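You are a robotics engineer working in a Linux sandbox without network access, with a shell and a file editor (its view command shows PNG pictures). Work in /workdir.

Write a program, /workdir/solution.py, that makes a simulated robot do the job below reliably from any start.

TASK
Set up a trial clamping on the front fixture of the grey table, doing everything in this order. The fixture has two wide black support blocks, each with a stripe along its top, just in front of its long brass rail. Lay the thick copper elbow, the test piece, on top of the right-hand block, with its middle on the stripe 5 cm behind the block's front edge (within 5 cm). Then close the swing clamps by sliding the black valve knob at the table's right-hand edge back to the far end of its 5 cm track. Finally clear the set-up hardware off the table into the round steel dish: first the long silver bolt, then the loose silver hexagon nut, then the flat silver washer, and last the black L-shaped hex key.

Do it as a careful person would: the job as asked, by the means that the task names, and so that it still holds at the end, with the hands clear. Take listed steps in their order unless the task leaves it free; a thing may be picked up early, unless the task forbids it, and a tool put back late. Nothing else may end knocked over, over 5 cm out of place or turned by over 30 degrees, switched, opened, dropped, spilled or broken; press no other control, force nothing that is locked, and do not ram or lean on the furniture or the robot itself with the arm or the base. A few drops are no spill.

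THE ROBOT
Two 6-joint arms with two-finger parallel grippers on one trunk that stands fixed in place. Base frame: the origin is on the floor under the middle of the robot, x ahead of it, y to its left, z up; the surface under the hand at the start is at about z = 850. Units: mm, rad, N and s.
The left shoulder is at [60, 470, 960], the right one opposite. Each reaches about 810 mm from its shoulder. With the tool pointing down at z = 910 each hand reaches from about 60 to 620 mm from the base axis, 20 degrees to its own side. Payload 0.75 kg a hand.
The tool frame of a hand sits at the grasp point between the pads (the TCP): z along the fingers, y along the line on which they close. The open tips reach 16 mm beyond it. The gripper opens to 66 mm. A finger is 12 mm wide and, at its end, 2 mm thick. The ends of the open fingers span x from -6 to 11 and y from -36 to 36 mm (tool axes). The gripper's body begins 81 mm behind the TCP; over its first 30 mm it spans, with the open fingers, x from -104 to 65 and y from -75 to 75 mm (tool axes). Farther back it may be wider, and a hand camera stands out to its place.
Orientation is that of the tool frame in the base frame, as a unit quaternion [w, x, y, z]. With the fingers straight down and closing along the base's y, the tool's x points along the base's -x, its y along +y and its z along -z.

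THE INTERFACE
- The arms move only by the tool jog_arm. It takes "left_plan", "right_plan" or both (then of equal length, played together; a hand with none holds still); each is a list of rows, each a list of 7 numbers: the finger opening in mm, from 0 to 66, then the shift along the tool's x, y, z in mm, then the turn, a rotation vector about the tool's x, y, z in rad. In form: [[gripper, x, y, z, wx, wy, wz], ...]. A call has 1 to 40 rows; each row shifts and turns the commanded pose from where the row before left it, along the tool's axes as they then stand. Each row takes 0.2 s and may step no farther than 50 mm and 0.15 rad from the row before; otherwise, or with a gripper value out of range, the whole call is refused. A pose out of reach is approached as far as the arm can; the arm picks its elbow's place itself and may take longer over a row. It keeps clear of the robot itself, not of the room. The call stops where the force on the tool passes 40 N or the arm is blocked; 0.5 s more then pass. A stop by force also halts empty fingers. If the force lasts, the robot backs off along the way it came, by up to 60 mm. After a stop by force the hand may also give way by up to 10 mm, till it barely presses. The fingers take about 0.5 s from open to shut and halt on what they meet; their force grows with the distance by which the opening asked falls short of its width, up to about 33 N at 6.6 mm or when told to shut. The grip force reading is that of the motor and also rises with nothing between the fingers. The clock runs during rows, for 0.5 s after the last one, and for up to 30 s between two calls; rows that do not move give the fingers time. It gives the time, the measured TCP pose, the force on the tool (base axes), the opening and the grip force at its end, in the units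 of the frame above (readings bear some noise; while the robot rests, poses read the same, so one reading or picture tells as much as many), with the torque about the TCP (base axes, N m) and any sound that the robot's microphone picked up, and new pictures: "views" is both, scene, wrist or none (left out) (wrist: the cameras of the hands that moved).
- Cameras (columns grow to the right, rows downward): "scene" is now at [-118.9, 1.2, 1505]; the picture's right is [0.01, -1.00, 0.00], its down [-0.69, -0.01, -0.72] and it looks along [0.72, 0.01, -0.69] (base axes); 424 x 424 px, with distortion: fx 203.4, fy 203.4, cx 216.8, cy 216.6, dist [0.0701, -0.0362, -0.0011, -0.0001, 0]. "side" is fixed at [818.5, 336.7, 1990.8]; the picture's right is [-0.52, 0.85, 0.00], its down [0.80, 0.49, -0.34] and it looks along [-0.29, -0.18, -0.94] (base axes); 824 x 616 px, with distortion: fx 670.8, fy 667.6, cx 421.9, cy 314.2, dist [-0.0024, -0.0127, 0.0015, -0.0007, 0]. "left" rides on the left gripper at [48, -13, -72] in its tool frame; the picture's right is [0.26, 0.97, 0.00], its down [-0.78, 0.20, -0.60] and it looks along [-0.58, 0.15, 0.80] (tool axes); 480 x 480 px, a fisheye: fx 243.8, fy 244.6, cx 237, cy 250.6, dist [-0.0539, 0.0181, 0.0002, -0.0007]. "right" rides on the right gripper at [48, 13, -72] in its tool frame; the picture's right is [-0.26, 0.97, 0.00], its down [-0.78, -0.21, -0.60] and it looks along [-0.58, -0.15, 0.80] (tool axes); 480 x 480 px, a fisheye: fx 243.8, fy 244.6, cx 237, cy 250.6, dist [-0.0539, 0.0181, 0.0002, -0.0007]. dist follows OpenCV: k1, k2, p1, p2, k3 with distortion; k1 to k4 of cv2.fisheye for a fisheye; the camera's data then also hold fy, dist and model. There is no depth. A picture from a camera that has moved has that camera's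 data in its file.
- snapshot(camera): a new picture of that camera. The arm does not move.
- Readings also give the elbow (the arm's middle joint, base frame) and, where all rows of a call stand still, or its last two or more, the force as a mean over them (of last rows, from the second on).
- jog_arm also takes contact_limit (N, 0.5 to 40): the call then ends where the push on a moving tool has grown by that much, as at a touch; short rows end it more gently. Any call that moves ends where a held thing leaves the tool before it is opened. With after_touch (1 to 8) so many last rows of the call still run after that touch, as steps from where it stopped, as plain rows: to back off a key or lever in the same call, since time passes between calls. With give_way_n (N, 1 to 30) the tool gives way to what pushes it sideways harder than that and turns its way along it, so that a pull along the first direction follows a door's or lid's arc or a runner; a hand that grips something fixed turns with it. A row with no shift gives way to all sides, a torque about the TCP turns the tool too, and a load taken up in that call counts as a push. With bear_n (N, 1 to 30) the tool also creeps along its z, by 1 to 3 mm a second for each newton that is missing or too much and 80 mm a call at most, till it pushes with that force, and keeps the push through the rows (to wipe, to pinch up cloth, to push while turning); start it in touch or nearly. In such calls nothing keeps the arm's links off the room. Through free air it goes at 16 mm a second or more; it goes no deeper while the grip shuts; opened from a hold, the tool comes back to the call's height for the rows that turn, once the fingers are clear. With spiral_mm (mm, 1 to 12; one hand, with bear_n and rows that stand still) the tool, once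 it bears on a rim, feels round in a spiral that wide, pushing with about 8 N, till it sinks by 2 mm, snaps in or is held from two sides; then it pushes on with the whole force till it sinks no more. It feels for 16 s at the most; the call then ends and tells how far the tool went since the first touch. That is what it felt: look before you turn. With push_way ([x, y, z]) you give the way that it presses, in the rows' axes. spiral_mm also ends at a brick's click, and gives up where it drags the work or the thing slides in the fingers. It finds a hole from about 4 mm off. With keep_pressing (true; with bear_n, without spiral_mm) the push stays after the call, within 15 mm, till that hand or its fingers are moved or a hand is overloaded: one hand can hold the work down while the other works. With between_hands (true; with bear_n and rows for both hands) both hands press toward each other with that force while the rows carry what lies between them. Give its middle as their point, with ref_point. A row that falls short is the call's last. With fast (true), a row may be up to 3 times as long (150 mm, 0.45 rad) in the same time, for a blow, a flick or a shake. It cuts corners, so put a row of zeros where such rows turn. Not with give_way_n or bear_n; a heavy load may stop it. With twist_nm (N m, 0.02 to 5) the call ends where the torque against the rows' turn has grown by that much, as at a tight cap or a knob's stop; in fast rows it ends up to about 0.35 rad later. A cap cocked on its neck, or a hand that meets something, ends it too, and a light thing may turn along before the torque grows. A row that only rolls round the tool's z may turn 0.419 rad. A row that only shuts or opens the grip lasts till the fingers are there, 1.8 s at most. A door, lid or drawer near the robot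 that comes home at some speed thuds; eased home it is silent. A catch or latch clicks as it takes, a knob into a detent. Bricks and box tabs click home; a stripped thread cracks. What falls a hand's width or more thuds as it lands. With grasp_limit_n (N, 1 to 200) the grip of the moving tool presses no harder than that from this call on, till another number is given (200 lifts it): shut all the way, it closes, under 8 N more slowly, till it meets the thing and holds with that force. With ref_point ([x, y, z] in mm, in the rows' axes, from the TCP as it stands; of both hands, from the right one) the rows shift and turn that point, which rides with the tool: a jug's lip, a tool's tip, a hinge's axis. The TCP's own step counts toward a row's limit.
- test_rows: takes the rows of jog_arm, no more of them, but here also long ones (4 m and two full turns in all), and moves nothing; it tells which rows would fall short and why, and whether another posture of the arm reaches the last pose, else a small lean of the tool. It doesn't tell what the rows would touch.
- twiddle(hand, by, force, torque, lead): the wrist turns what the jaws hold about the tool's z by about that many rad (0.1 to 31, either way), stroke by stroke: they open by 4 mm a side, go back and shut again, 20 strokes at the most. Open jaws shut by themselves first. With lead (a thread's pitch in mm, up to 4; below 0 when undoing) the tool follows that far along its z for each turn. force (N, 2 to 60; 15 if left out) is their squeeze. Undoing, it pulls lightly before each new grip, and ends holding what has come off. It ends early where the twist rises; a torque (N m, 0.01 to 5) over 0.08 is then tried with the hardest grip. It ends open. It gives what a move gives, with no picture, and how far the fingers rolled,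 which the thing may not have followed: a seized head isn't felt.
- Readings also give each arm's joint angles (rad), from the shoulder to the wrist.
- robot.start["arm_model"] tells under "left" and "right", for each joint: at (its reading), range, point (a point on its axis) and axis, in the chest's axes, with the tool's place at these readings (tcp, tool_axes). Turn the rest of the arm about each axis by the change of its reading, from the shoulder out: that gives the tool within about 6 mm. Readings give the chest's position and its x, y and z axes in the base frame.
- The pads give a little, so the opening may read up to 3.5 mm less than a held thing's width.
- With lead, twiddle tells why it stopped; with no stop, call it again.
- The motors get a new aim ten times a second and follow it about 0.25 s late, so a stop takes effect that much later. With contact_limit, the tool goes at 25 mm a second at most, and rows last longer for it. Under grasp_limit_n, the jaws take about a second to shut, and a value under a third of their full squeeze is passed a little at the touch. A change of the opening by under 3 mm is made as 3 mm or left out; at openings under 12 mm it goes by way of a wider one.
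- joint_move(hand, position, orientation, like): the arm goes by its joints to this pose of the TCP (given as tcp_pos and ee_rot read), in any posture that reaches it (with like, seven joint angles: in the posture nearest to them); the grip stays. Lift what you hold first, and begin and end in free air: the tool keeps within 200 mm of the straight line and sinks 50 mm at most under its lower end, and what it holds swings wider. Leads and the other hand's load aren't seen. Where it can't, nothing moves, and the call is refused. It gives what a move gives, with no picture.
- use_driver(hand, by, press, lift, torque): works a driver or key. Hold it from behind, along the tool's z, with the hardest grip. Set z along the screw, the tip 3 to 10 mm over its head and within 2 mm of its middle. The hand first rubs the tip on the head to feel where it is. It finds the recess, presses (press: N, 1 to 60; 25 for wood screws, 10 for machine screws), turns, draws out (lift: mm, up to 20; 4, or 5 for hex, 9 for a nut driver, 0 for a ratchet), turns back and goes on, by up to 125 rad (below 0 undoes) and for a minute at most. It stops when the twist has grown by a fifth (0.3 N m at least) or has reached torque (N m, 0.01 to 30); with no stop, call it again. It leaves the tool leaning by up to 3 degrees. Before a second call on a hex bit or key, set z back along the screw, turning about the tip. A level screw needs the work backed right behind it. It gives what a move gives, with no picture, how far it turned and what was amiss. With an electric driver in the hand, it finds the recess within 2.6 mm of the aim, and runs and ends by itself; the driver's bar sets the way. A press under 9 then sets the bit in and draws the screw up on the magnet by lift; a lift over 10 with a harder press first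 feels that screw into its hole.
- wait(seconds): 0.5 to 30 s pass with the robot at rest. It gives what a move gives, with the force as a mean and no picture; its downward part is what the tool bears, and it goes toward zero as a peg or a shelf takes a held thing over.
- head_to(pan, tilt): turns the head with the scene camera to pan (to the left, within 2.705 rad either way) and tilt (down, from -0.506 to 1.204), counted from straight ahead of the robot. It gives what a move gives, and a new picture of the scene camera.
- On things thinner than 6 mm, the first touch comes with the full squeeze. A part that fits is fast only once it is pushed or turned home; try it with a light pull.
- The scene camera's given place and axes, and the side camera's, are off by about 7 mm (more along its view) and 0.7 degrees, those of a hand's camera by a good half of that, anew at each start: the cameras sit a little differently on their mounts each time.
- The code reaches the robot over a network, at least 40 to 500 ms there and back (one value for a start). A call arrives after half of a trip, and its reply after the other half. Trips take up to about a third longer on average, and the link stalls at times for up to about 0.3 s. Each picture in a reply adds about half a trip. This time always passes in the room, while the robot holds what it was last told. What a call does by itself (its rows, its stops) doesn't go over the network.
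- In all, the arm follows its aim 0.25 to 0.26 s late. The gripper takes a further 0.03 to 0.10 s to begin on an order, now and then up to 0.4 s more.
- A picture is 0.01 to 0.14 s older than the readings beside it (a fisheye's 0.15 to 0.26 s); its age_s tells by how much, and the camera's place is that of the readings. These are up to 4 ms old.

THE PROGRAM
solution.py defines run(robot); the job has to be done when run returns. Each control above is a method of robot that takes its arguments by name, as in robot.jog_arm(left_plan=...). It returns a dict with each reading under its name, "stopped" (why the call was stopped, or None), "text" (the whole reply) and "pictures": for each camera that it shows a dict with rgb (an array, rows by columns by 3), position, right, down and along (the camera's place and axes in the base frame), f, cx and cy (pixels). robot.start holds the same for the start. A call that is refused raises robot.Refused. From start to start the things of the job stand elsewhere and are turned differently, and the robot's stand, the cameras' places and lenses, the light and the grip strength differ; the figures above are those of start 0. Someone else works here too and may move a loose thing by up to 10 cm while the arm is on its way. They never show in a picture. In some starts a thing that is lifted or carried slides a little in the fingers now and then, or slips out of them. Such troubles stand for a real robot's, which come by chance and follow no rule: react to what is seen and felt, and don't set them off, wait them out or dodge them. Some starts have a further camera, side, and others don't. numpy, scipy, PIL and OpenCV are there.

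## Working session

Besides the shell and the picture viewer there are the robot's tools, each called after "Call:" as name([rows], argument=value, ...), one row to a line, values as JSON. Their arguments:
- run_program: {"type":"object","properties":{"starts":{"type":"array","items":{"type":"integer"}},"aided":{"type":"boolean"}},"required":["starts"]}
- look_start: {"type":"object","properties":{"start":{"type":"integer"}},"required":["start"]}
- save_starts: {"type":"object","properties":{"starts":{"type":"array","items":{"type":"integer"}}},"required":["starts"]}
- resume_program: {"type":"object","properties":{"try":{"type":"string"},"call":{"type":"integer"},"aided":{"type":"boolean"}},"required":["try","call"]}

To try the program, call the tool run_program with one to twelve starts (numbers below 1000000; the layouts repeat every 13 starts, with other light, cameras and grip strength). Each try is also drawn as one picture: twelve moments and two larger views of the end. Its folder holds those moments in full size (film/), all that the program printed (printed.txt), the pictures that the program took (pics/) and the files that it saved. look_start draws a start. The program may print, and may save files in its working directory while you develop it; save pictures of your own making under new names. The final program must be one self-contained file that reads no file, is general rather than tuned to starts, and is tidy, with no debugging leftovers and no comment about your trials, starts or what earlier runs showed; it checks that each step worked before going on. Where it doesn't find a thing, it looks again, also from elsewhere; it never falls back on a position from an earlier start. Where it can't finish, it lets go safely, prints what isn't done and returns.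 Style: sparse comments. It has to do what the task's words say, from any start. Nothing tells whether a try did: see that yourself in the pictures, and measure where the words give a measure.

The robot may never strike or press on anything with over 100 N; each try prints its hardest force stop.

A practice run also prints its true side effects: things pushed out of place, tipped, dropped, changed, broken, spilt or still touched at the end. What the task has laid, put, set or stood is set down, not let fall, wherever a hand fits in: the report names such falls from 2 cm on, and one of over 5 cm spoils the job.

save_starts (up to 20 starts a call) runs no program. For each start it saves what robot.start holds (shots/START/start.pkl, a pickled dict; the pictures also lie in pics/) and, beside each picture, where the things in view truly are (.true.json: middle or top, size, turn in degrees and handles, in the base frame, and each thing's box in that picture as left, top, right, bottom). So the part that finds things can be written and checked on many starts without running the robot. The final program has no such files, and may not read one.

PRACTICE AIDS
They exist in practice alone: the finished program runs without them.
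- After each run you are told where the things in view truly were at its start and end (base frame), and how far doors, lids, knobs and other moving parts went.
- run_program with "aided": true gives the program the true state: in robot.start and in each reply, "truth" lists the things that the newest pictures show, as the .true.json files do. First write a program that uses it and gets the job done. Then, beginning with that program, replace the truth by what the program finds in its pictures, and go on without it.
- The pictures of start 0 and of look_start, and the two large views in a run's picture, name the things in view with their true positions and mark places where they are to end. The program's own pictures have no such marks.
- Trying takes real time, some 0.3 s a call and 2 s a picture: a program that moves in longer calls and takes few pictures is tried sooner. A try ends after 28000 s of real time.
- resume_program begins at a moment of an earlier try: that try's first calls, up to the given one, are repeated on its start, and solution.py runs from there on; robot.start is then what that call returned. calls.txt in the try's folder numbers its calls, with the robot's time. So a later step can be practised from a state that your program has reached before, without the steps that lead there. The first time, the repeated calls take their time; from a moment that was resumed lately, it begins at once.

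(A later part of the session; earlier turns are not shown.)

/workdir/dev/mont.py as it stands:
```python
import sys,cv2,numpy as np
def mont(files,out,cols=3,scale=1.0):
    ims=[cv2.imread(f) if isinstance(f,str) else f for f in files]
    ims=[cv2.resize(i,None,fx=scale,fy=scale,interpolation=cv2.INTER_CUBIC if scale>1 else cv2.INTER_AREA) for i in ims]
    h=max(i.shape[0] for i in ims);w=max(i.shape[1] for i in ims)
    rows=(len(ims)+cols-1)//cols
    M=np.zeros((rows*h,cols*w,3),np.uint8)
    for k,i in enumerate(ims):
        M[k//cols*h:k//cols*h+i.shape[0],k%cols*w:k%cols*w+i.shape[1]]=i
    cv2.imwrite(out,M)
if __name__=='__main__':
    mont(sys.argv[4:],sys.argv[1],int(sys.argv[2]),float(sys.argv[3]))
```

```bash
cd /workdir && cat src/p7_plan.py
```

```text
# ---------------------------------------------------------------- planning

def finger_points():
    sections = [(16, -2.5, 7.6, 1.6), (10, -4.5, 9, 4), (3, -7, 10.5, 7), (-5, -9.5, 12.2, 10.2),
                (-14, -12.5, 14.2, 13.8), (-26, -17.5, 16.5, 18), (-38, -22.5, 19, 22), (-52, -29, 27, 27)]
    return np.concatenate([corners(np.linspace(a, b, 3), (0, thick), (z,)) for z, a, b, thick in sections])


CARRY_HEIGHT = DISH_HEIGHT + 16
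WIDE_SPARE, NARROW_SPARE = 16.0, 8.0
FINGER_POINTS = finger_points()
HAND_POINTS = np.r_[corners(np.linspace(-104, 65, 8), np.linspace(-75, 75, 7), (-81,)),
                    corners((-104, -20, 65), (-75, 0, 75), (-111,)), corners((30, 70), (-35, 0, 35), (-64,)),
                    corners((-60, 0, 75), (-50, 0, 50), (-150, -220))]
DISH_STEPS = [circle(DISH_RIM + 2, DISH_HEIGHT), circle(69, 26), circle(DISH_FLOOR, FLOOR_HEIGHT)]


def fingers(opening):
    return np.concatenate([on_finger(FINGER_POINTS, side, opening) for side in (-1, 1)])


def above(pose, floor):
    """The pose from which the hand goes down to this one."""
    return shifted(pose, max(CARRY_HEIGHT - floor, 34) * Z)


class Room:
    """Heights around the table, and at each height the level distance to whatever is higher."""

    RES, CORNER, SHAPE = 1.5, np.array([-330.0, -300.0]), (690, 1100)

    def __init__(self, bodies):
        self.heights = np.zeros(self.SHAPE, np.float32)
        for pts in bodies:
            cells = np.round((pts[:, :2] - self.CORNER)[:, ::-1] / self.RES * 4).astype(np.int32)
            cv2.fillConvexPoly(self.heights, cv2.convexHull(cells), float(np.round(pts[:, 2].max())), shift=2)
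        self.levels = np.unique(self.heights)
        self.space = np.stack([np.zeros(self.SHAPE, np.float16)] + [
            (self.RES * np.minimum(cv2.distanceTransform((self.heights <= z).astype(np.uint8), cv2.DIST_L2, 3), 60))
            .astype(np.float16) for z in self.levels])

    @classmethod
    def cells(cls, pts):
        ij = np.clip(np.round((pts[..., :2] - cls.CORNER) / cls.RES).astype(int), 0, np.array(cls.SHAPE) - 1)
        return ij[..., 0], ij[..., 1]

    def gap(self, pts, below, floor=-np.inf):
        """Least level distance of each set of points, taken that much lower, to anything above the floor."""
        z = np.maximum(pts[..., 2] - below, floor + 0.6)
        return self.space[(np.searchsorted(self.levels, z, "right"), *self.cells(pts))].min(-1).astype(float)

    def crowding(self, poses, near, floor):
        """Cost of a hand pose whose near points (fingers and load) work on the floor."""
        close, hand = self.gap(apply(poses, near), 2, floor), apply(poses, HAND_POINTS)
        blocked = (self.gap(hand, 5) < 5) | (self.gap(apply(poses, near), 0, floor + 21) < 1)
        return (np.interp(close, (0, 1, 3, 6, 12), (15, 5, 2, 0.5, 0)) + np.where(blocked, np.inf, 0)
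                + np.interp(self.gap(hand, 14), (0, 10, 25), (2, 0.6, 0)))


def grasps(arm, thing, room):
    """Ways to take a thing as (cost, tool pose, opening)."""
    kind = thing.kind
    grips = np.repeat(kind.grips, 11, 0)
    lean = np.tile(np.arange(-2, 9) * 0.1, len(kind.grips))
    grips, lean = grips[lean <= grips[:, 3] + 1e-6], lean[lean <= grips[:, 3] + 1e-6]
    R = rz(thing.yaw) @ pointing(grips[:, 2] * thing.flip, lean)
    middle, spare = (kind.level, 2.5) if kind is ELBOW else (kind.height / 2, 0.0)
    depth = (middle - spare - 5 * np.abs(np.sin(lean))) / np.cos(lean)
    at = apply(thing.pose, np.c_[grips[:, 0], grips[:, 1] * thing.flip, np.full(len(grips), middle)])
    poses = frame(at - 2.5 * R[..., 0] - (16 - depth)[:, None] * R[..., 2], R)
    openings = kind.width + np.array([WIDE_SPARE, NARROW_SPARE])
    crowding = np.array([room.crowding(poses, fingers(opening), thing.floor) for opening in openings]) + [[0], [2.5]]
    cost = (np.maximum(arm.strain(poses), arm.strain(above(poses, thing.floor))) + crowding.min(0) + grips[:, 4]
            + (lean / grips[:, 3]) ** 2 * (0.1 if kind is ELBOW else 1.5))
    return [option for option in zip(cost, poses, openings[crowding.argmin(0)]) if option[0] < np.inf]


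class Goal:
    """The roomiest poses for a thing at some places of one floor, with their costs."""

    def __init__(self, thing, room, places, floor, extra=0.0):
        n = {ELBOW: 24, KEY: 48, BOLT: 24}.get(thing.kind, 12)
        yaws = np.tile(np.arange(n) * 2 * np.pi / n, len(places))
        poses = frame(np.c_[np.repeat(places, n, 0), np.full(len(yaws), floor)], rz(yaws))
        foot = apply(poses, thing.foot)
        cost = (np.interp(room.gap(foot, 2, floor), (0, 1, 3, 6, 12), (10, 3, 1.2, 0.3, 0))
                + np.where(room.gap(foot, 0, floor + 10) < 1, 30, 0)
                + np.where(foot[..., 0].max(-1) > PAD_FRONT - 11, np.inf, 0)
                + np.repeat(np.broadcast_to(extra, len(places)), n))
        best = np.argsort(cost + 1e-3 * np.sin(np.arange(len(cost))))[:500]
        self.poses, self.costs, self.floor = poses[best], cost[best], floor


def put_down(arm, load, room, goal):
    """Best (cost, tool pose, pose of the thing) to set a load down at the goal."""
    near = np.r_[fingers(load.thing.kind.width + NARROW_SPARE), load.foot]
    out = goal.poses[0, :3, 3] - arm.place
    best = (np.inf, None, None)
    for tilt in np.arange(0, 0.71, 0.1):
        if (tilt / 0.35) ** 2 > best[0]:
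            break
        tipping = about(np.cross(out, Z) / np.linalg.norm(out[:2]), tilt)
        tools = frame(goal.poses[:, :3, 3], tipping @ goal.poses[:, :3, :3]) @ np.linalg.inv(load.held)
        tools[:, 2, 3] += goal.floor - apply(tools, near)[..., 2].min(-1)
        fall = (tools @ load.held)[:, 2, 3] - goal.floor
        total = (goal.costs + (tilt / 0.35) ** 2 + np.where(fall > 13, np.inf, (fall / 7) ** 2)
                 + np.maximum(arm.strain(tools), arm.strain(above(tools, goal.floor))))
        if arm.load is not None:
            total += 0.4 * np.abs(arm.joints(tools) - arm.q)[:, 5]
        ok = np.flatnonzero(total < best[0])
        if len(ok):
            total = total[ok] + room.crowding(tools[ok], near, goal.floor)
            i = total.argmin()
            if total[i] < best[0]:
                best = (total[i], tools[ok[i]], goal.poses[ok[i]])
    return best


def near_points(arm):
    """Points of the fingers and of what they hold, in the tool's frame."""
    return fingers(arm.opening) if arm.load is None else np.r_[fingers(arm.opening), arm.load.foot]


def route(arm, goal, room):
    """A way to the goal that stays within the joints' range and well above all loose things."""
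    start, near = arm.pose, near_points(arm)
    body = np.r_[near, HAND_POINTS]
    lowest = min(apply(np.array([start, goal]), near)[..., 2].min(), CARRY_HEIGHT - 2) - 2
    wanted = min(room.gap(apply(np.array([start, goal]), body), 8).min(), 12)
    a, b = arm.joints(np.array([start, goal]))
    n = int(max(gap(start, goal)[0] / (30 if arm.load is None else 22), np.abs(b - a).max() / 0.11)) + 1
    s = np.arange(1, n + 1)[:, None] / n
    by_joints = arm.pose_at(a + s * (b - a))
    straight = start[:3, 3] + s * (goal[:3, 3] - start[:3, 3])
    hump = np.sqrt(np.sin(np.pi * s) + 1e-12) * Z
    for lift, curve in itertools.product((0, 20, 45, 80, 130), (0, 0.5, 1)):
        middle = straight + curve * (by_joints[:, :3, 3] - straight)
        path = frame(middle + lift * hump, by_joints[:, :3, :3])
        q = arm.joints(path)
        within = (q > np.minimum(LIMIT[0] - 0.05, a)).all() and (q < np.maximum(LIMIT[1] + 0.03, a)).all()
        if (within and np.abs(np.diff(np.r_[[a], q], axis=0)).max() < 0.45
                and apply(path, body)[..., 2].min() > lowest and room.gap(apply(path, body), 8).min() >= wanted):
            return path
    return None


def viewpoints(arm, target, distance, heading, room):
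    """Hand poses (cost, pose) from which the camera sees the target between the open fingers."""
    c = corners(np.arange(24) * np.pi / 12, np.arange(-1, 8) * 0.1, (0.3, 0.5))
    R = pointing(c[:, 0], c[:, 1])
    sight = np.c_[-np.sin(c[:, 2]), np.zeros(len(c)), np.cos(c[:, 2])] * distance + [48, 0, -72]
    poses = frame(target - np.einsum("nij,nj->ni", R, sight), R)
    body = apply(poses, np.r_[fingers(66), HAND_POINTS])
    cost = (2 * arm.strain(poses) + 4 * (c[:, 1] + c[:, 2] - 0.4) ** 2 + 1.5 * (1 - np.cos(c[:, 0] - heading))
            + np.where((room.gap(body, 25) < 25) | (body[..., 2].min(-1) < DISH_HEIGHT + 20), np.inf, 0))
    return [(cost[i], poses[i]) for i in np.argsort(cost)[:8] if cost[i] < np.inf]
```

```bash
cd /workdir && cat src/p8_job.py
```

```text
# ---------------------------------------------------------------- the job

ELBOW_SPOT = np.array([BLOCK[0, 0] + 44, BLOCK[1].mean() - 17])
FLOORS = {0.0: (-10, 312, -10, 1215), PLATE_HEIGHT: (325, 580, 235, 1000), BLOCK_HEIGHT: (*BLOCK[0], *BLOCK[1])}
FREE_PLACES = corners(np.arange(50, 250, 25.0), np.arange(50, 860, 25.0))
DISH_GRID = Grid.around((0, 0), 64, 1.0, FLOOR_HEIGHT + 3)


def around(xy, reach, floor=0.0):
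    x0, x1, y0, y1 = FLOORS[floor]
    return max(xy[0] - reach, x0), min(xy[0] + reach, x1), max(xy[1] - reach, y0), min(xy[1] + reach, y1)


def cheapest(options):
    return min(options, key=lambda option: option[0])


class Job:
    def __init__(self, robot):
        self.robot = robot
        self.arms = [Arm(robot, "left"), Arm(robot, "right")]
        self.map = TableMap()
        self.things, self.last_seen, self.done = {}, {}, set()
        self.dish, self.dish_blur = None, 9.0
        self.brass, self.contents, self.kept_free = np.zeros(DISH_GRID.pts.shape[:2], bool), [], []
        self.tolerance = 11.0

    # ------------------------------------------------ seeing

    def get_bearings(self):
        """Finds the table with the head camera and starts the map from that picture."""
        for arm in self.arms:
            arm.park()
        level, pic = frame(-TABLE_HEIGHT * Z), self.robot.start["pictures"]["scene"]
        table, fit = find_table(View(pic, level))
        for extra, other_pan in zip((0, 0.2, -0.2, 0.1, -0.1, 0.3, -0.3), (0, 0.6, -0.6, 1.1, -1.1, 0.3, -0.3)):
            x, y = apply(table, [(150, 420, 0)])[0, :2] - pic["position"][:2]
            pan = np.arctan2(y, x) + extra if fit > 0.4 else other_pan
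            pic = self.robot.head_to(pan=float(pan), tilt=0.8)["pictures"]["scene"]
            table, fit = find_table(View(pic, level))
            base = np.linalg.inv(table) @ level
            view = View(pic, base)
            for arm in self.arms:
                arm.base = base
                for link in arm.links():
                    view.cover(view.free, link, 1)
            if fit > 0.4 and settle_on_screws(view) >= 5:
                self.notice_dish(view)
                self.map.add(view, self.bare(view))
                return
        raise Trouble("the table was not found")

    def bare(self, view, floor=0.0, but=None):
        """Mask of the pixels in which nothing known stands on that floor or hides a thing of this kind."""
        free, level = view.free.copy(), floor + (but.level if but else 0)
        bodies = [body for body in FIXED if body[:, 2].max() > floor]
        if self.dish is not None:
            bodies.append(np.r_[circle(DISH_RIM + 3, DISH_HEIGHT, 16), circle(68, 0, 16)] + np.r_[self.dish, 0])
        for body in bodies:
            view.cover(free, np.c_[body[:, :2], np.maximum(body[:, 2], min(level, body[:, 2].max()))], 1)
        for thing in self.things.values():
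            for part in thing.parts() if thing.kind is not but else ():
                view.cover(free, part, 2)
        return free

    def locate_by_map(self, arm, view, spread):
        guess = view.pose.copy()
        for turn in [np.zeros(3)] + [s * axis for axis in (Z, X, Y) for s in (2, -2)]:
            view.pose = frame(guess[:3, 3], rot(turn * np.sqrt(np.diag(spread)[3:])) @ guess[:3, :3])
            fit, info = self.map.align(view, self.bare, spread * (1 + turn @ turn))
            off = twist(guess, view.pose)
            if fit > 0.4 and off @ np.linalg.solve(spread + np.diag([4] * 3 + [1e-4] * 3), off) < 50:
                arm.correct(view.pose, info)
                return True
        return False

    @staticmethod
    def locate_by_block(arm, view):
        shift, fit = find_block(view)
        if fit > 0.3:
            arm.correct(shifted(view.pose, -shift), np.diag([0.5] * 3 + [0] * 3))
        return fit > 0.3

    def look(self, arm, floor=0.0):
        """Locates the hand by its latest picture and brings the things on that floor up to date."""
        spread, view = arm.camera_spread(), arm.view()
        on_block = floor == BLOCK_HEIGHT
        view.sure = self.locate_by_block(arm, view) if on_block else self.locate_by_map(arm, view, spread)
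        view.pose = arm.camera()
        if view.sure and not on_block:
            view.shows_dish = self.notice_dish(view)
        if view.sure or floor > 0:
            held = {a.load.thing.kind for a in self.arms if a.load is not None}
            for kind in (ELBOW,) if floor > 0 else (PEN, *WANTED):
                if kind not in self.done | held:
                    self.notice(view, kind, floor)
        if view.sure and not on_block:
            self.map.add(view, self.bare(view))
        return view

    def notice_dish(self, view):
        xy, fit, known = self.dish, 0.0, self.dish is not None
        if known:
            shown = view.flat((circle(DISH_RIM, DISH_HEIGHT) + np.r_[xy, 0])[None])[1].mean()
            if shown < 0.4 or view.footprint(np.r_[xy, 0]) > max(2.2, self.dish_blur):
                return False
            xy, fit = find_dish(view, around(xy, 14))
        if fit < 0.3:
            wide = find_dish(view, around(self.dish, 130) if known else (20, 280, 20, 1100))
            xy, fit = max((xy, fit), wide, key=lambda found: found[1])
        if fit < 0.22:
            return False
        blur_mm = view.footprint(np.r_[xy, 0])
        if not known or np.linalg.norm(xy - self.dish) > 6 or blur_mm < 1.2 * self.dish_blur:
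            self.dish, self.dish_blur = xy, blur_mm
            if blur_mm < 1.6:
                brass, seen = brass_on_floor(view, xy, DISH_GRID)
                self.brass[seen] = brass[seen]
        return True

    def notice(self, view, kind, floor):
        """Confirms or drops the known place of a thing, and looks for it while that place is in doubt."""
        known, free = self.things.get(kind), self.bare(view, floor, but=kind)
        if (known is not None and known.floor == floor and view.footprint(known.pose[:3, 3]) < max(1.3, known.blur_mm)
                and view.flat(np.concatenate(known.parts())[None], None, free)[1].mean() > 0.8):
            again = refine(view, known, free)
            if again.score < 0.85 * kind.enough:
                self.forget(kind)
            elif again.blur_mm < 1.3 * known.blur_mm or np.linalg.norm(again.xy - known.xy) > 4:
                self.things[kind] = again
        known, height = self.things.get(kind), view.eye[2] - floor
        x0, x1, y0, y1 = area = around(view.eye[:2] + 0.5 * height * view.pose[:2, 2], max(1.1 * height, 140), floor)
        if min(x1 - x0, y1 - y0) > 40 and (known is None or known.score < kind.enough + 0.15):
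            found = spot(view, kind, area, free, floor)
            if found is not None and found.blur_mm < 1.9 and found.score > (kind.enough if known is None else
                                                                           known.score + 0.05):
                self.things[kind] = found

    def forget(self, kind):
        if kind in self.things:
            self.last_seen[kind] = self.things.pop(kind).pose[:3, 3]

    def look_at(self, target, distance, heading=0.0, arms=None):
        """Looks at a place with the hand that does it most easily; returns the view, if there is one."""
        room = self.room()
        options = [(cost + 0.8 * arm.parked, arm, pose) for arm in arms or self.arms
                   for cost, pose in viewpoints(arm, np.array(target, float), distance, heading, room)]
        if not options:
            return None
        _, arm, pose = cheapest(options)
        if arm.load is None:
            arm.grip = 66.0
        self.travel(arm, pose, picture=True)
        return self.look(arm, target[2])

    def hiding_places(self, kinds):
        """Where to look next, as arguments for look_at."""
        lost = [kind for kind in kinds if kind in self.last_seen and kind not in self.things]
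        for kind, heading in itertools.product(lost, (0, 1.3, -1.3)):
            yield self.last_seen[kind], 220, heading
        for y in (90, 280, 470, 660, 850):
            yield (130, y, 0), 260, 0
        if ELBOW in lost:
            yield (*ELBOW_SPOT, BLOCK_HEIGHT), 180, 0
            for y in (450, 560, 680):
                yield (370, y, PLATE_HEIGHT), 230, 0
        for a in np.arange(5) * 0.4 * np.pi if self.dish is not None else ():
            yield (*self.dish + 100 * rz(a)[:2, 0], 0), 200, a + np.pi
        for (x, heading), y in itertools.product(((200, 0.9), (60, -0.9)), range(60, 1150, 170)):
            yield (x, y, 0), 230, heading

    def search(self, kinds):
        """Looks around until these things and the dish are found."""
        for place in self.hiding_places(kinds):
            if self.dish is not None and all(kind in self.things for kind in kinds):
                break
            self.look_at(*place)

    # ------------------------------------------------ moving

    def room(self, but=None):
        bodies = [circle(7, 3, 8) + head * [1, 1, 0] for head in SCREW_HEADS] + FIXED
        bodies += [circle(95, 170) + arm.place * [1, 1, 0] for arm in self.arms]
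        bodies += [part for thing in self.things.values() if thing.kind is not but for part in thing.parts()]
        bodies.sort(key=lambda pts: pts[:, 2].max())
        if self.dish is not None:
            n, blobs = cv2.connectedComponents(self.brass.astype(np.uint8))
            screws = [DISH_GRID.pts[blobs == i] + 4 * Z for i in range(1, n) if (blobs == i).sum() > 5]
            kept = self.kept_free if KEY in self.things and but is not KEY else []
            bodies += [pts + np.r_[self.dish, 0] for pts in DISH_STEPS + kept + screws + self.contents]
        return Room(bodies)

    def travel(self, arm, goal, picture=False):
        for other in self.arms:
            if other is not arm and not other.parked:
                self.retire(other)
        room = self.room()
        for _ in range(6):
            path = route(arm, goal, room)
            if path is None:
                ready = arm.pose_at(np.array([(arm.q[0] + arm.joints(goal)[0]) / 2, 0.15, 1.5, 0, 1.2, 0]))
                path = route(arm, ready, room)
                if path is None:
                    break
                arm.follow(path)
            elif arm.follow(path, picture):
                return
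        raise Mishap("the %s hand found no free way" % arm.name)

    def rise(self, arm):
        """Lifts the hand straight up, clear of what is under it."""
        pts = apply(arm.pose, near_points(arm))
        lift = max(self.room().heights[Room.cells(pts)].max() + 25, CARRY_HEIGHT) - pts[:, 2].min()
        if lift > 5:
            arm.move(shifted(arm.pose, lift * Z))

    def retire(self, arm):
        """Takes the empty hand up and back to its own side."""
        self.rise(arm)
        for _ in range(4):
            path = route(arm, arm.base @ arm.rest, self.room())
            if path is None:
                break
            if arm.follow(path):
                arm.parked = True
                return
        arm.follow(line(arm.pose, shifted(arm.pose, 90 * Z - 40 * arm.pose[:3, 2]), 20))
        arm.park()

    # ------------------------------------------------ picking and placing

    def plan(self, thing, goal_for):
        """The best (cost, arm, load, opening, pose of the thing when set down)."""
        room = self.room(but=thing.kind)
        options = [(cost + (0.5 if arm.parked else 0.1 * abs(arm.joints(pose)[5] - arm.q[5])), arm, pose, opening)
                   for arm in self.arms for cost, pose, opening in grasps(arm, thing, room)]
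        goal, best = goal_for(thing, room), (np.inf, None, None, None, None)
        for cost, arm, pose, opening in sorted(options, key=lambda option: option[0]):
            if cost + goal.costs.min() < best[0] - 0.15:
                load = Load(thing, np.linalg.inv(pose) @ thing.pose)
                more, _, lie = put_down(arm, load, room, goal)
                best = cheapest([best, (cost + more, arm, load, opening, lie)])
        return best

    def pick(self, kind, goal_for):
        """Hovers over the thing until a close picture confirms its place, then takes it; returns the arm."""
        load = None
        for attempt in range(7):
            self.search([kind])
            if kind not in self.things:
                raise Missing("the %s was not found" % kind.name)
            thing = self.things[kind]
            if load is None or not thing.near(load.thing):
                _, arm, load, opening, _ = self.plan(thing, goal_for)
                if arm is None:
                    _, arm, load, opening, _ = self.plan(thing, self.between_arms)
                if arm is None:
                    raise Trouble("no hand can take the %s" % kind.name)
            thing.blur_mm, arm.grip = 9.0, 66.0
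            self.travel(arm, above(thing.pose @ np.linalg.inv(load.held), thing.floor), picture=True)
            sure = self.look(arm, thing.floor).sure
            seen = self.things.get(kind)
            if seen is thing and not (sure and attempt > 1 and thing.score > kind.enough + 0.1):
                self.forget(kind)
            elif seen is not None and seen.near(thing):
                self.grasp(arm, Load(seen, load.held), opening)
                return arm
        raise Trouble("the %s could not be made out from close by" % kind.name)

    def grasp(self, arm, load, opening):
        kind, pose = load.thing.kind, load.thing.pose @ np.linalg.inv(load.held)
        self.forget(kind)
        arm.grip = opening
        arm.steer(shifted(pose, (kind.height + 10) * Z))
        stop = arm.feel(pose, -Z, 0 if kind is ELBOW else 15)
        if stop is not None and stop < -7:
            raise Mishap("the fingers met something on their way down")
        arm.set_fingers(0.0)
        if not max(kind.width - 5, 1.2) < arm.opening < kind.width + 4:
            arm.set_fingers(opening)
            raise Mishap("the fingers missed it")
        arm.load = load
        arm.move(above(pose, load.thing.floor), 10)

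    def placing(self, arm, goal_for):
        """Tool pose and pose of the thing to set the load down; out of reach, it is left for the other hand."""
        room = self.room()
        _, pose, lie = put_down(arm, arm.load, room, goal_for(arm.load.thing, room))
        if pose is None:
            self.set_on_table(arm, self.between_arms)
            raise Mishap("it has to be taken anew")
        return pose, lie

    @staticmethod
    def lower(arm, pose):
        """Lowers the load until the hand feels the ground; returns how far under the pose that is."""
        arm.steer(shifted(pose, 24 * Z))
        stop = arm.feel(pose, -Z, 18)
        return np.inf if stop is None else stop

    @staticmethod
    def release(arm, pose, floor):
        arm.load = None
        arm.set_fingers(min(arm.opening + 1 + NARROW_SPARE, 66.0))
        arm.move(above(pose, floor), 10, picture=True)

    def close_by(self, thing, room):
        hand = next(arm for arm in self.arms if arm.load is not None).pose[:2, 3]
        return Goal(thing, room, FREE_PLACES, 0.0, np.linalg.norm(FREE_PLACES - hand, axis=1) / 100)

    def between_arms(self, thing, room):
        far = np.max([np.linalg.norm(FREE_PLACES - arm.place[:2], axis=1) for arm in self.arms], 0)
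        return Goal(thing, room, FREE_PLACES, 0.0, far / 30)

    def set_on_table(self, arm, goal_for):
        kind, room = arm.load.thing.kind, self.room()
        _, pose, lie = put_down(arm, arm.load, room, goal_for(arm.load.thing, room))
        if pose is None:
            raise Trouble("there is no free place for the %s" % kind.name)
        self.travel(arm, above(pose, 0), picture=True)
        self.look(arm)
        self.lower(arm, pose)
        self.last_seen[kind] = lie[:3, 3]
        self.release(arm, pose, 0)
        self.look(arm)

    def transfer(self, kind, goal_for, set_down):
        for _ in range(10):
            try:
                for arm in self.arms:
                    if not arm.parked:
                        self.rise(arm)
                set_down(next((arm for arm in self.arms if arm.load is not None), None) or self.pick(kind, goal_for))
                self.done.add(kind)
                return
            except Mishap as mishap:
                print("The %s: %s. Trying again." % (kind.name, mishap))
                if isinstance(mishap, Slip):
                    x, y = next(arm for arm in self.arms if not arm.parked).pose[:2, 3]
                    floor = 0 if x < 325 else BLOCK_HEIGHT if x > BLOCK[0, 0] - 20 else PLATE_HEIGHT
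                    self.last_seen[kind] = np.array([x, y, floor])
        raise Trouble("the %s could not be brought to its place" % kind.name)

    def leave(self, arm):
        """Sets down whatever the hand still holds and takes it out of the way."""
        if arm.load is not None:
            self.rise(arm)
            self.set_on_table(arm, self.close_by)
        if not arm.parked:
            self.retire(arm)

    # ------------------------------------------------ the steps

    def lay_elbow(self):
        self.transfer(ELBOW, self.on_block, self.set_on_block)

    @staticmethod
    def on_block(thing, room):
        short = np.arange(0.0, 13, 3)
        return Goal(thing, room, ELBOW_SPOT - short[:, None] * [1, 0], BLOCK_HEIGHT, (short / 10) ** 2)

    def set_on_block(self, arm):
        pose, lie = self.placing(arm, self.on_block)
        self.travel(arm, above(pose, BLOCK_HEIGHT), picture=True)
        self.look(arm, BLOCK_HEIGHT)
        if self.lower(arm, pose) == np.inf:
            raise Mishap("the hand did not feel the block")
        self.release(arm, pose, BLOCK_HEIGHT)
        self.last_seen[ELBOW] = lie[:3, 3]
        self.search([ELBOW])
        laid = self.things.get(ELBOW)
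        if (laid is None or gap(laid.pose, lie)[0] > self.tolerance
                or apply(laid.pose, laid.foot)[:, 0].max() > PAD_FRONT - 14 + self.tolerance):
            self.tolerance += 3
            raise Mishap("it does not lie where it should")

    def close_clamps(self):
        c, room = corners(np.arange(-4, 5) * 0.15, np.arange(0.45, 0.9, 0.1)), self.room()
        R = pointing(c[:, 0], c[:, 1])
        touch = frame(np.array([KNOB[0, 0], KNOB[1].mean(), 38]) - 16 * R[..., 2] + 2.5 * R[..., 0], R)
        over, before, end = (shifted(touch, d) for d in ((-18, 0, 45), -18 * X, KNOB_TRAVEL * X))
        options = []
        for arm in self.arms:
            cost = (np.max([arm.strain(poses) for poses in (over, before, shifted(end, 8 * X))], 0)
                    + c[:, 0] ** 2 + (c[:, 1] - 0.6) ** 2 + room.crowding(before, fingers(0), 21))
            options.append((cost.min(), arm, cost.argmin()))
        cost, arm, i = cheapest(options)
        if cost == np.inf:
            raise Trouble("the valve knob is out of reach")
        felt_end = False
        for heading in (0, 0, 0.4, -0.4, 0.2, -0.2):
            try:
                self.rise(arm)
                view = self.look_at((240, 65, 0), 210, heading, [arm])
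                travel, fit = find_knob(view) if view and view.sure else (0, 0)
                if fit > 0.4 and travel > KNOB_TRAVEL - (3 if felt_end else 1):
                    return
                if fit > 0.4:
                    arm.grip = 0.0
                    self.travel(arm, over[i])
                    arm.steer(before[i])
                    arm.move(shifted(end[i], -20 * X), 4)
                    stop = arm.feel(end[i], X, 12, 1.5)
                    felt_end = stop is not None and stop > -7
                    arm.move(shifted(arm.pose, -15 * X), 8)
            except Mishap as mishap:
                print("The valve knob: %s. Trying again." % mishap)
        raise Trouble("the valve knob did not reach the end of its track")

    def clear(self, kind):
        if not self.kept_free and KEY in self.things:
            lie = self.plan(self.things[KEY], self.in_dish)[4]
            if lie is not None:
                self.kept_free = self.things[KEY].parts(shifted(lie, -np.r_[self.dish, 0]))
        try:
            self.transfer(kind, self.in_dish, self.set_in_dish)
        except Missing:
            if kind not in self.last_seen or np.linalg.norm(self.last_seen[kind][:2] - self.dish) > DISH_RIM + 10:
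                raise
            print("The %s was lost over the dish and is not on the table; taking it to be in the dish." % kind.name)
            self.done.add(kind)

    def in_dish(self, thing, room):
        if self.dish is None:
            raise Trouble("the dish was not found")
        places = corners(*[np.arange(-54, 55, 3.0)] * 2)
        return Goal(thing, room, places[np.linalg.norm(places, axis=1) < DISH_FLOOR - 8] + self.dish, FLOOR_HEIGHT)

    def set_in_dish(self, arm):
        thing, hover = arm.load.thing, None
        for heading in (0, 1, -1, 0, 2, -2):
            pose, lie = self.placing(arm, self.in_dish)
            if hover is not None and gap(pose, hover)[0] < 50:
                break
            self.travel(arm, above(pose, FLOOR_HEIGHT), picture=True)
            self.dish_blur, hover = 9.0, pose
            if not self.look(arm).shows_dish:
                self.look_at((*self.dish, 0), 260, heading, [arm])
                hover = None
        else:
            raise Trouble("the dish was not found")
        self.travel(arm, above(pose, FLOOR_HEIGHT))
        if not -19 < self.lower(arm, pose) < 10:
            raise Mishap("the hand did not feel the floor of the dish")
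        self.release(arm, pose, FLOOR_HEIGHT)
        self.look(arm)
        lie = shifted(lie, -np.r_[self.dish, 0])
        if np.linalg.norm(lie[:2, 3]) > DISH_RIM:
            self.last_seen[thing.kind] = np.r_[lie[:2, 3] + self.dish, 0]
            raise Mishap("the dish is no longer under it")
        self.contents += thing.parts(lie)


def run(robot):
    job = Job(robot)
    steps = [("lay the copper elbow on the block", job.lay_elbow), ("close the swing clamps", job.close_clamps)]
    steps += [("put the %s into the dish" % kind.name, lambda kind=kind: job.clear(kind))
              for kind in (BOLT, NUT, WASHER, KEY)]
    try:
        job.get_bearings()
        job.search(WANTED)
        while steps:
            steps[0][1]()
            steps.pop(0)
    except Exception as trouble:
        print("Stopped: %s. Not done: %s." % (trouble, "; ".join(name for name, _ in steps)))
    for arm in sorted(job.arms, key=lambda arm: arm.load is None):
        for _ in range(3):
            try:
                job.leave(arm)
                break
            except (Trouble, robot.Refused) as trouble:
                print("The %s hand is not clear yet: %s." % (arm.name, trouble))
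```

```bash
cd /workdir && cat dev/hook.py; cat dev/sub.py; cat dev/lg.py; cat dev/rs.py; ls runs | tail -30
```

```text
# ---- dev hook
import pickle as _pk, time as _tm, traceback as _tb, sys as _sys
np.set_printoptions(precision=1, suppress=True, linewidth=200)
_LOG = []
def _wrap(cls, name, after):
    f = getattr(cls, name)
    def g(self, *a, **k):
        r = f(self, *a, **k)
        after(self, r, *a, **k)
        return r
    setattr(cls, name, g)
def _al(self, r, view, m, spread): self.last = r[0]; self.tries = getattr(self, 'tries', 0) + 1
_wrap(TableMap, 'align', _al)
_look = Job.look
def _lk(self, arm, floor=0.0):
    g = arm.camera(); p0 = arm.pose; old = dict(self.things); d0 = self.dish; self.map.tries = 0
    v = _look(self, arm, floor)
    ch = {k.name[0]: (t.xy.round(1).tolist(), int(np.degrees(t.yaw)), int(100 * t.score)) for k, t in self.things.items() if old.get(k) is not t}
    lost = [k.name for k in old if k not in self.things]
    print('L%d t%.0f %s at %s f%d m%.2f/%d dp %s da %.1f' % (len([e for e in _LOG if e[0] == 'look']), arm.reply['t'], arm.name[0], arm.pose[:3, 3].round(), floor, self.map.last, self.map.tries,
          (arm.pose - p0)[:3, 3], np.degrees(gap(p0, arm.pose)[1])), '' if v.sure else 'UNSURE', ch or '', ('LOST', lost) if lost else '', ('dish', self.dish) if self.dish is not d0 else '')
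    _LOG.append(('look', v.pic, v.pose, arm.pose, arm.opening, arm.name, arm.q, arm.mount_shift, arm.load and arm.load.foot, self.dish, floor))
    return v
Job.look = _lk
_ST = []
def _jog(self, r, rows, picture=False):
    _ST.append((self.pose[:3, 3], self.reply[self.name + '_ft_force']))
    if self.reply['stopped']: print('  stop', self.name, self.pose[:3, 3], self.reply['stopped'][:75], self.reply[self.name + '_ft_force'])
    if picture and self.name in (self.reply.get('pictures') or {}): _LOG.append(('pic', self.reply['pictures'][self.name], self.camera(), self.pose, self.opening, self.name))
_wrap(Arm, 'jog', _jog)
_wrap(Arm, 'set_fingers', lambda s, r, o: o or print('  shut %.1f at' % s.opening, s.pose[:3, 3]))
_feel = Arm.feel
def _fl(s, pose, way, *a):
    del _ST[:]; r0 = (s.pose - pose)[:3, 3] @ way
    r = _feel(s, pose, way, *a)
    print('  feel', r and round(r, 1), (s.pose - pose)[:3, 3], 'at', pose[:3, 3], 'lean %.0f' % np.degrees(np.arccos(-pose[2, 2])), '|', ' '.join('%.1f' % x for x in [r0] + [(p - pose[:3, 3]) @ way for p, f in _ST]), '| F', ' '.join('%.0f' % -(np.array(f) @ way) for p, f in _ST))
    return r
Arm.feel = _fl
_wrap(Job, 'plan', lambda s, r, th, g: print(' plan', th.kind.name, '%.1f' % r[0], r[1] and (r[1].name, float(r[3]), r[1].joints(th.pose @ np.linalg.inv(r[2].held)).round(2).tolist())))
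_wrap(Job, 'placing', lambda s, r, arm, g: print(' placing', r[1][:3, 3], 'yaw %.0f' % np.degrees(np.arctan2(r[1][1, 0], r[1][0, 0]))))
_fb = find_block
def find_block(v):
    r = _fb(v); print('  block', r[0], '%.2f' % r[1]); return r
_fk = find_knob
def find_knob(v):
    r = _fk(v); print('  knob %.1f %.2f' % r); return r
_run = run
import builtins as _b
_out = open('dev.txt', 'w')
def print(*a):
    _b.print(*a, file=_out, flush=True)
    if not str(a[0]).startswith((' ', 'L')): _b.print(*[str(x)[:400] for x in a])
    if str(a[0]).startswith('Stopped') and not isinstance(_sys.exc_info()[1], Trouble): _b.print(_tb.format_exc()[-600:])
def run(robot):
    t = _tm.process_time()
    try:
        _run(robot)
    except Exception:
        print(_tb.format_exc()[-390:]); print(' ', _tb.format_exc())
    print(' cpu %.0f' % (_tm.process_time() - t))
    _pk.dump(_LOG, open('log.pkl', 'wb'))
def sub(f,a,b,n=1):
    f='/workdir/src/'+f
    s=open(f).read(); assert s.count(a)>=1,(f,a); open(f,'w').write(s.replace(a,b) if n==0 else s.replace(a,b,n))
def between(f,a,b,new):
    f='/workdir/src/'+f
    s=open(f).read(); i=s.index(a); j=s.index(b,i) if b else len(s); open(f,'w').write(s[:i]+new+s[j:])
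exec(open('/workdir/dev/common.py').read())
def load(run):
    out=[]
    for e in pickle.load(open(glob.glob(f'/workdir/runs/{run}*/log.pkl')[-1] if '_' not in run else f'/workdir/runs/{run}/log.pkl','rb')):
        v=View(e[1],np.eye(4));v.pose=e[2];v.hide_hand(e[3],e[4]);v.tool=e[3];v.opening=e[4];v.hand=e[5];v.tag=e[0];v.extra=e[6:]
        if e[0]=='look' and out and out[-1].tag=='pic' and np.array_equal(out[-1].rgb,v.rgb): out.pop()
        out.append(v)
    return out
def raw(v,txt=''):
    o=v.rgb[::-1,::-1,::-1].astype(np.uint8).copy();cv2.putText(o,txt,(5,20),0,.7,(0,255,0),2);return o
if __name__=='__main__':
    V=load(sys.argv[1]);print([(i,v.tag[0],v.tool[:3,3].round().astype(int).tolist()) for i,v in enumerate(V)])
    if len(sys.argv)>2: mont([raw(V[int(k)],k) for k in sys.argv[2:]],'/workdir/v/a.png',4,.85)
import sys,glob,re
for d in sorted(glob.glob(f'/workdir/runs/{sys.argv[1]}_*'),key=lambda d:int(d.split('start')[-1])):
    L=open(d+'/dev.txt').read().split('\n')
    print('==',d.split('/')[-1])
    for l in L:
        if re.search(sys.argv[2],l): print(l[:int(sys.argv[3]) if len(sys.argv)>3 else 170])
002_start0
003_start1
003_start10
003_start19
003_start3
003_start4
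003_start8
004_start13
005_start10
006_start0
007_start0
008_start1
008_start10
008_start11
008_start12
008_start2
008_start3
008_start4
008_start5
008_start6
008_start7
008_start8
008_start9
009_start12
010_start1
010_start10
010_start12
010_start3
010_start4
010_start5
```

```bash
cd /workdir && cat dev/common.py | head -40; python dev/rs.py 010 'knob|feel.*at \[2[0-9][0-9]|feel.*at \[3[0-9][0-9]|stop' 260
```

```text
import sys,glob,pickle,json,time,os
sys.path.insert(0,'/workdir/dev')
from mont import mont
exec(''.join(open(f).read() for f in sorted(glob.glob('/workdir/src/p*.py'))))
np.set_printoptions(precision=1,suppress=True,linewidth=200)
OFF={0:(0,0),1:(0,50),2:(0,0),3:(-100,500),4:(0,50),5:(0,0),6:(0,100),7:(0,100),8:(0,0),9:(-100,400),10:(0,-400),11:(0,0),12:(0,0)}
def truebase(s):
    dx,dy=OFF[s%13]; return frame([-296.9-dx,304.6-dy,-850])
def truth(s):
    th={}
    for f in glob.glob(f'/workdir/shots/{s%13}/pics/*.true.json'):
        for t in json.load(open(f))['things']:
            if 'centre' in t: th[t['name']]=(apply(truebase(s),[t['centre']])[0],np.radians(t.get('yaw',0)))
    return th
class MapView:
    """offline map posing as a view"""
    def __init__(s):
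        s.grey=np.log(cv2.imread('/workdir/dev/map1.png').astype(np.float32).mean(2)+12); s.eye=np.array([150,600,1e5])
    def footprint(s,p): return np.full(p.shape[:2],1.)
    def flat(s,p,img,free): return cv2.remap(img,1305-p[...,1],605-p[...,0],cv2.INTER_LINEAR),~(((p[...,0]>250)&((p[...,1]<255)|((p[...,1]>875)&(p[...,1]<1035))))|((abs(p[...,0]-127)<18)&(p[...,1]>870)&(p[...,1]<1100)))
def truemap():
    m=TableMap();m.add(MapView(),None);return m
def toolpose(r,h):
    w,x,y,z=r[h+'_ee_rot'];return frame(r[h+'_tcp_pos'],Rotation.from_quat([x,y,z,w]).as_matrix())
def masker(s):
    th=truth(s)
    def f(v):
        m=v.free.copy()
        v.cover(m,np.r_[circle(80,42,12),circle(75,0,12)]+th['screw dish'][0]*[1,1,0])
        for n,r,h in (('copper elbow',38,25),('bolt',34,17),('nut',12,8)): v.cover(m,np.r_[circle(r,h,8),circle(r,0,8)]+th[n][0]*[1,1,0])
        v.cover(m,corners((252,400),(5,100),(0,50)));v.cover(m,corners((255,315),(885,1020),(0,110)))
        return m
    return f
def show(v,g,gamma=1):
    o=v.flat(g.pts,v.rgb)[0][::-1,::-1,::-1];return (255*(o/255)**gamma).astype(np.uint8).copy()
== 010_start1
  feel None [ 1.3 -0.6 -0.5] at [204.5 544.6  19.6] lean 40 | -37.8 -32.2 -24.4 -16.7 -9.3 -4.0 -0.6 0.5 | F 2 6 6 4 6 5 3
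  knob 1.1 0.95
  feel -6.4 [-6.4 -1.9 -6.5] at [329.5  56.5  50.3] lean 32 | -21.9 -13.4 -6.2 -2.4 -6.3 -6.4 | F 22 22 20 12 5
  knob 49.5 0.90
  feel -1.1 [0.3 1.  1.1] at [242.5  64.7  17.5] lean 17 | -18.1 -10.3 -5.8 -1.5 -1.1 -1.1 | F 5 3 5 12 8
  feel -2.2 [ 1.  -0.3  2.2] at [219.2 214.5  30.4] lean 22 | -21.4 -12.4 -6.8 -2.3 -2.2 -2.2 | F 5 6 6 10 6
  stop left [132.8 194.1  77.4] stopped in row 2 (left hand): the force on the tool passed its limit at 40  [-17.4, 22.4, -6.3]
  feel -0.8 [-1.2  1.   0.8] at [247.9 374.3  17.7] lean 23 | -19.8 -8.8 -0.4 -0.9 -0.8 | F 5 8 -1 -1
== 010_start3
  knob -0.8 0.95
  feel -2.0 [-2.   0.2  0.3] at [329.5  56.5  50.3] lean 32 | -20.6 -11.1 -5.5 -2.7 -2.2 -2.1 -2.0 | F 15 16 16 12 19 16
  knob 48.5 0.91
== 010_start4
  knob 0.8 0.95
  feel -3.6 [-3.6 -0.1  0.4] at [329.5  56.5  50.3] lean 32 | -20.4 -11.0 -5.1 -4.3 -3.5 -3.6 | F 21 20 20 26 11
  knob 51.8 0.94
  feel -5.7 [-1.2  0.1  5.7] at [207.7 287.   28.6] lean 28 | -18.5 -8.4 -6.2 -5.7 | F 2 4 2
== 010_start5
  knob -1.5 0.95
  feel -2.5 [-2.5 -0.8 -0.6] at [329.5  56.5  50.3] lean 32 | -20.6 -12.3 -6.8 -4.6 -3.4 -2.7 -2.5 -2.5 | F 20 21 20 21 26 28 5
  knob 43.5 0.92
  feel -2.5 [-2.5  0.2 -0.5] at [329.5  56.5  50.3] lean 32 | -18.6 -12.1 -6.6 -5.5 -3.3 -2.8 -2.5 -2.5 | F 20 19 20 20 21 25 4
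  knob 43.8 0.90
  feel -2.7 [-2.7  0.8  0.3] at [329.5  56.5  50.3] lean 32 | -19.2 -11.6 -6.1 -3.3 -2.8 -2.7 -2.7 | F 16 19 18 19 26 27
  knob 44.8 0.90
  feel -2.5 [-2.5  0.5  0. ] at [329.5  56.5  50.3] lean 32 | -19.1 -12.2 -6.6 -4.8 -2.6 -2.6 -2.5 | F 18 20 19 24 28 22
  knob 43.0 0.88
  feel -2.7 [-2.7  0.  -1.1] at [329.5  56.5  50.3] lean 32 | -18.8 -11.9 -5.6 -4.5 -2.9 -2.8 -2.7 | F 19 20 20 21 24 12
  knob 43.5 0.86
  feel -2.8 [-2.8  0.3 -0.4] at [329.5  56.5  50.3] lean 32 | -19.0 -12.3 -6.9 -5.0 -3.4 -2.8 -2.7 -2.8 | F 19 19 20 20 20 24 13
Stopped: the valve knob did not reach the end of its track. Not done: close the swing clamps; put the bolt into the dish; put the nut into the dish; put the washer into the dish; put the hex key into the dish.
== 010_start10
  knob 0.0 0.93
  feel 0.2 [ 0.2  0.1 -1. ] at [329.5  56.5  50.3] lean 32 | -19.9 -12.4 -6.7 -3.8 -2.1 -1.5 -0.3 0.1 0.4 0.2 | F 18 20 17 15 17 19 22 31 24
  knob 43.2 0.90
  feel 0.1 [ 0.1 -0.1  0.9] at [329.5  56.5  50.3] lean 32 | -19.8 -11.8 -5.9 -3.8 -3.2 -1.5 -0.1 0.1 0.1 | F 16 16 16 15 16 17 22 15
  knob 43.0 0.90
  feel -0.3 [-0.3 -0.7 -0.3] at [329.5  56.5  50.3] lean 32 | -19.1 -11.8 -5.9 -3.8 -3.2 -1.6 -0.5 -0.4 -0.3 | F 17 17 17 16 16 20 22 10
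  knob 46.5 0.89
  feel 0.0 [ 0.  -0.4 -0.4] at [329.5  56.5  50.3] lean 32 | -19.5 -11.5 -6.5 -4.1 -2.1 -1.3 -0.0 -0.0 0.0 | F 16 16 16 16 17 16 23 20
  knob 44.2 0.94
  feel -0.1 [-0.1  0.1  0.6] at [329.5  56.5  50.3] lean 32 | -18.8 -12.2 -5.5 -4.0 -3.5 -0.4 -0.2 -0.1 | F 16 16 14 17 14 19 18
  knob 44.5 0.91
  feel -4.3 [-4.3  0.1 -0.9] at [329.5  56.5  50.3] lean 32 | -18.4 -11.2 -6.2 -3.0 -4.4 -4.3 | F 16 18 12 14 7
Stopped: the valve knob did not reach the end of its track. Not done: close the swing clamps; put the bolt into the dish; put the nut into the dish; put the washer into the dish; put the hex key into the dish.
== 010_start12
  knob 1.5 0.98
  feel -0.7 [-0.7  0.1 -1. ] at [329.5  56.5  50.3] lean 32 | -20.5 -12.3 -7.2 -4.6 -3.0 -1.6 -0.9 -0.7 -0.7 | F 22 22 21 21 21 24 32 21
  knob 47.4 0.93
  feel -0.1 [ 2.3 -1.1  0.1] at [218.9 498.7  17.2] lean 11 | -13.6 -6.7 -5.8 -0.1 0.1 -0.1 | F 6 0 8 12 1
```

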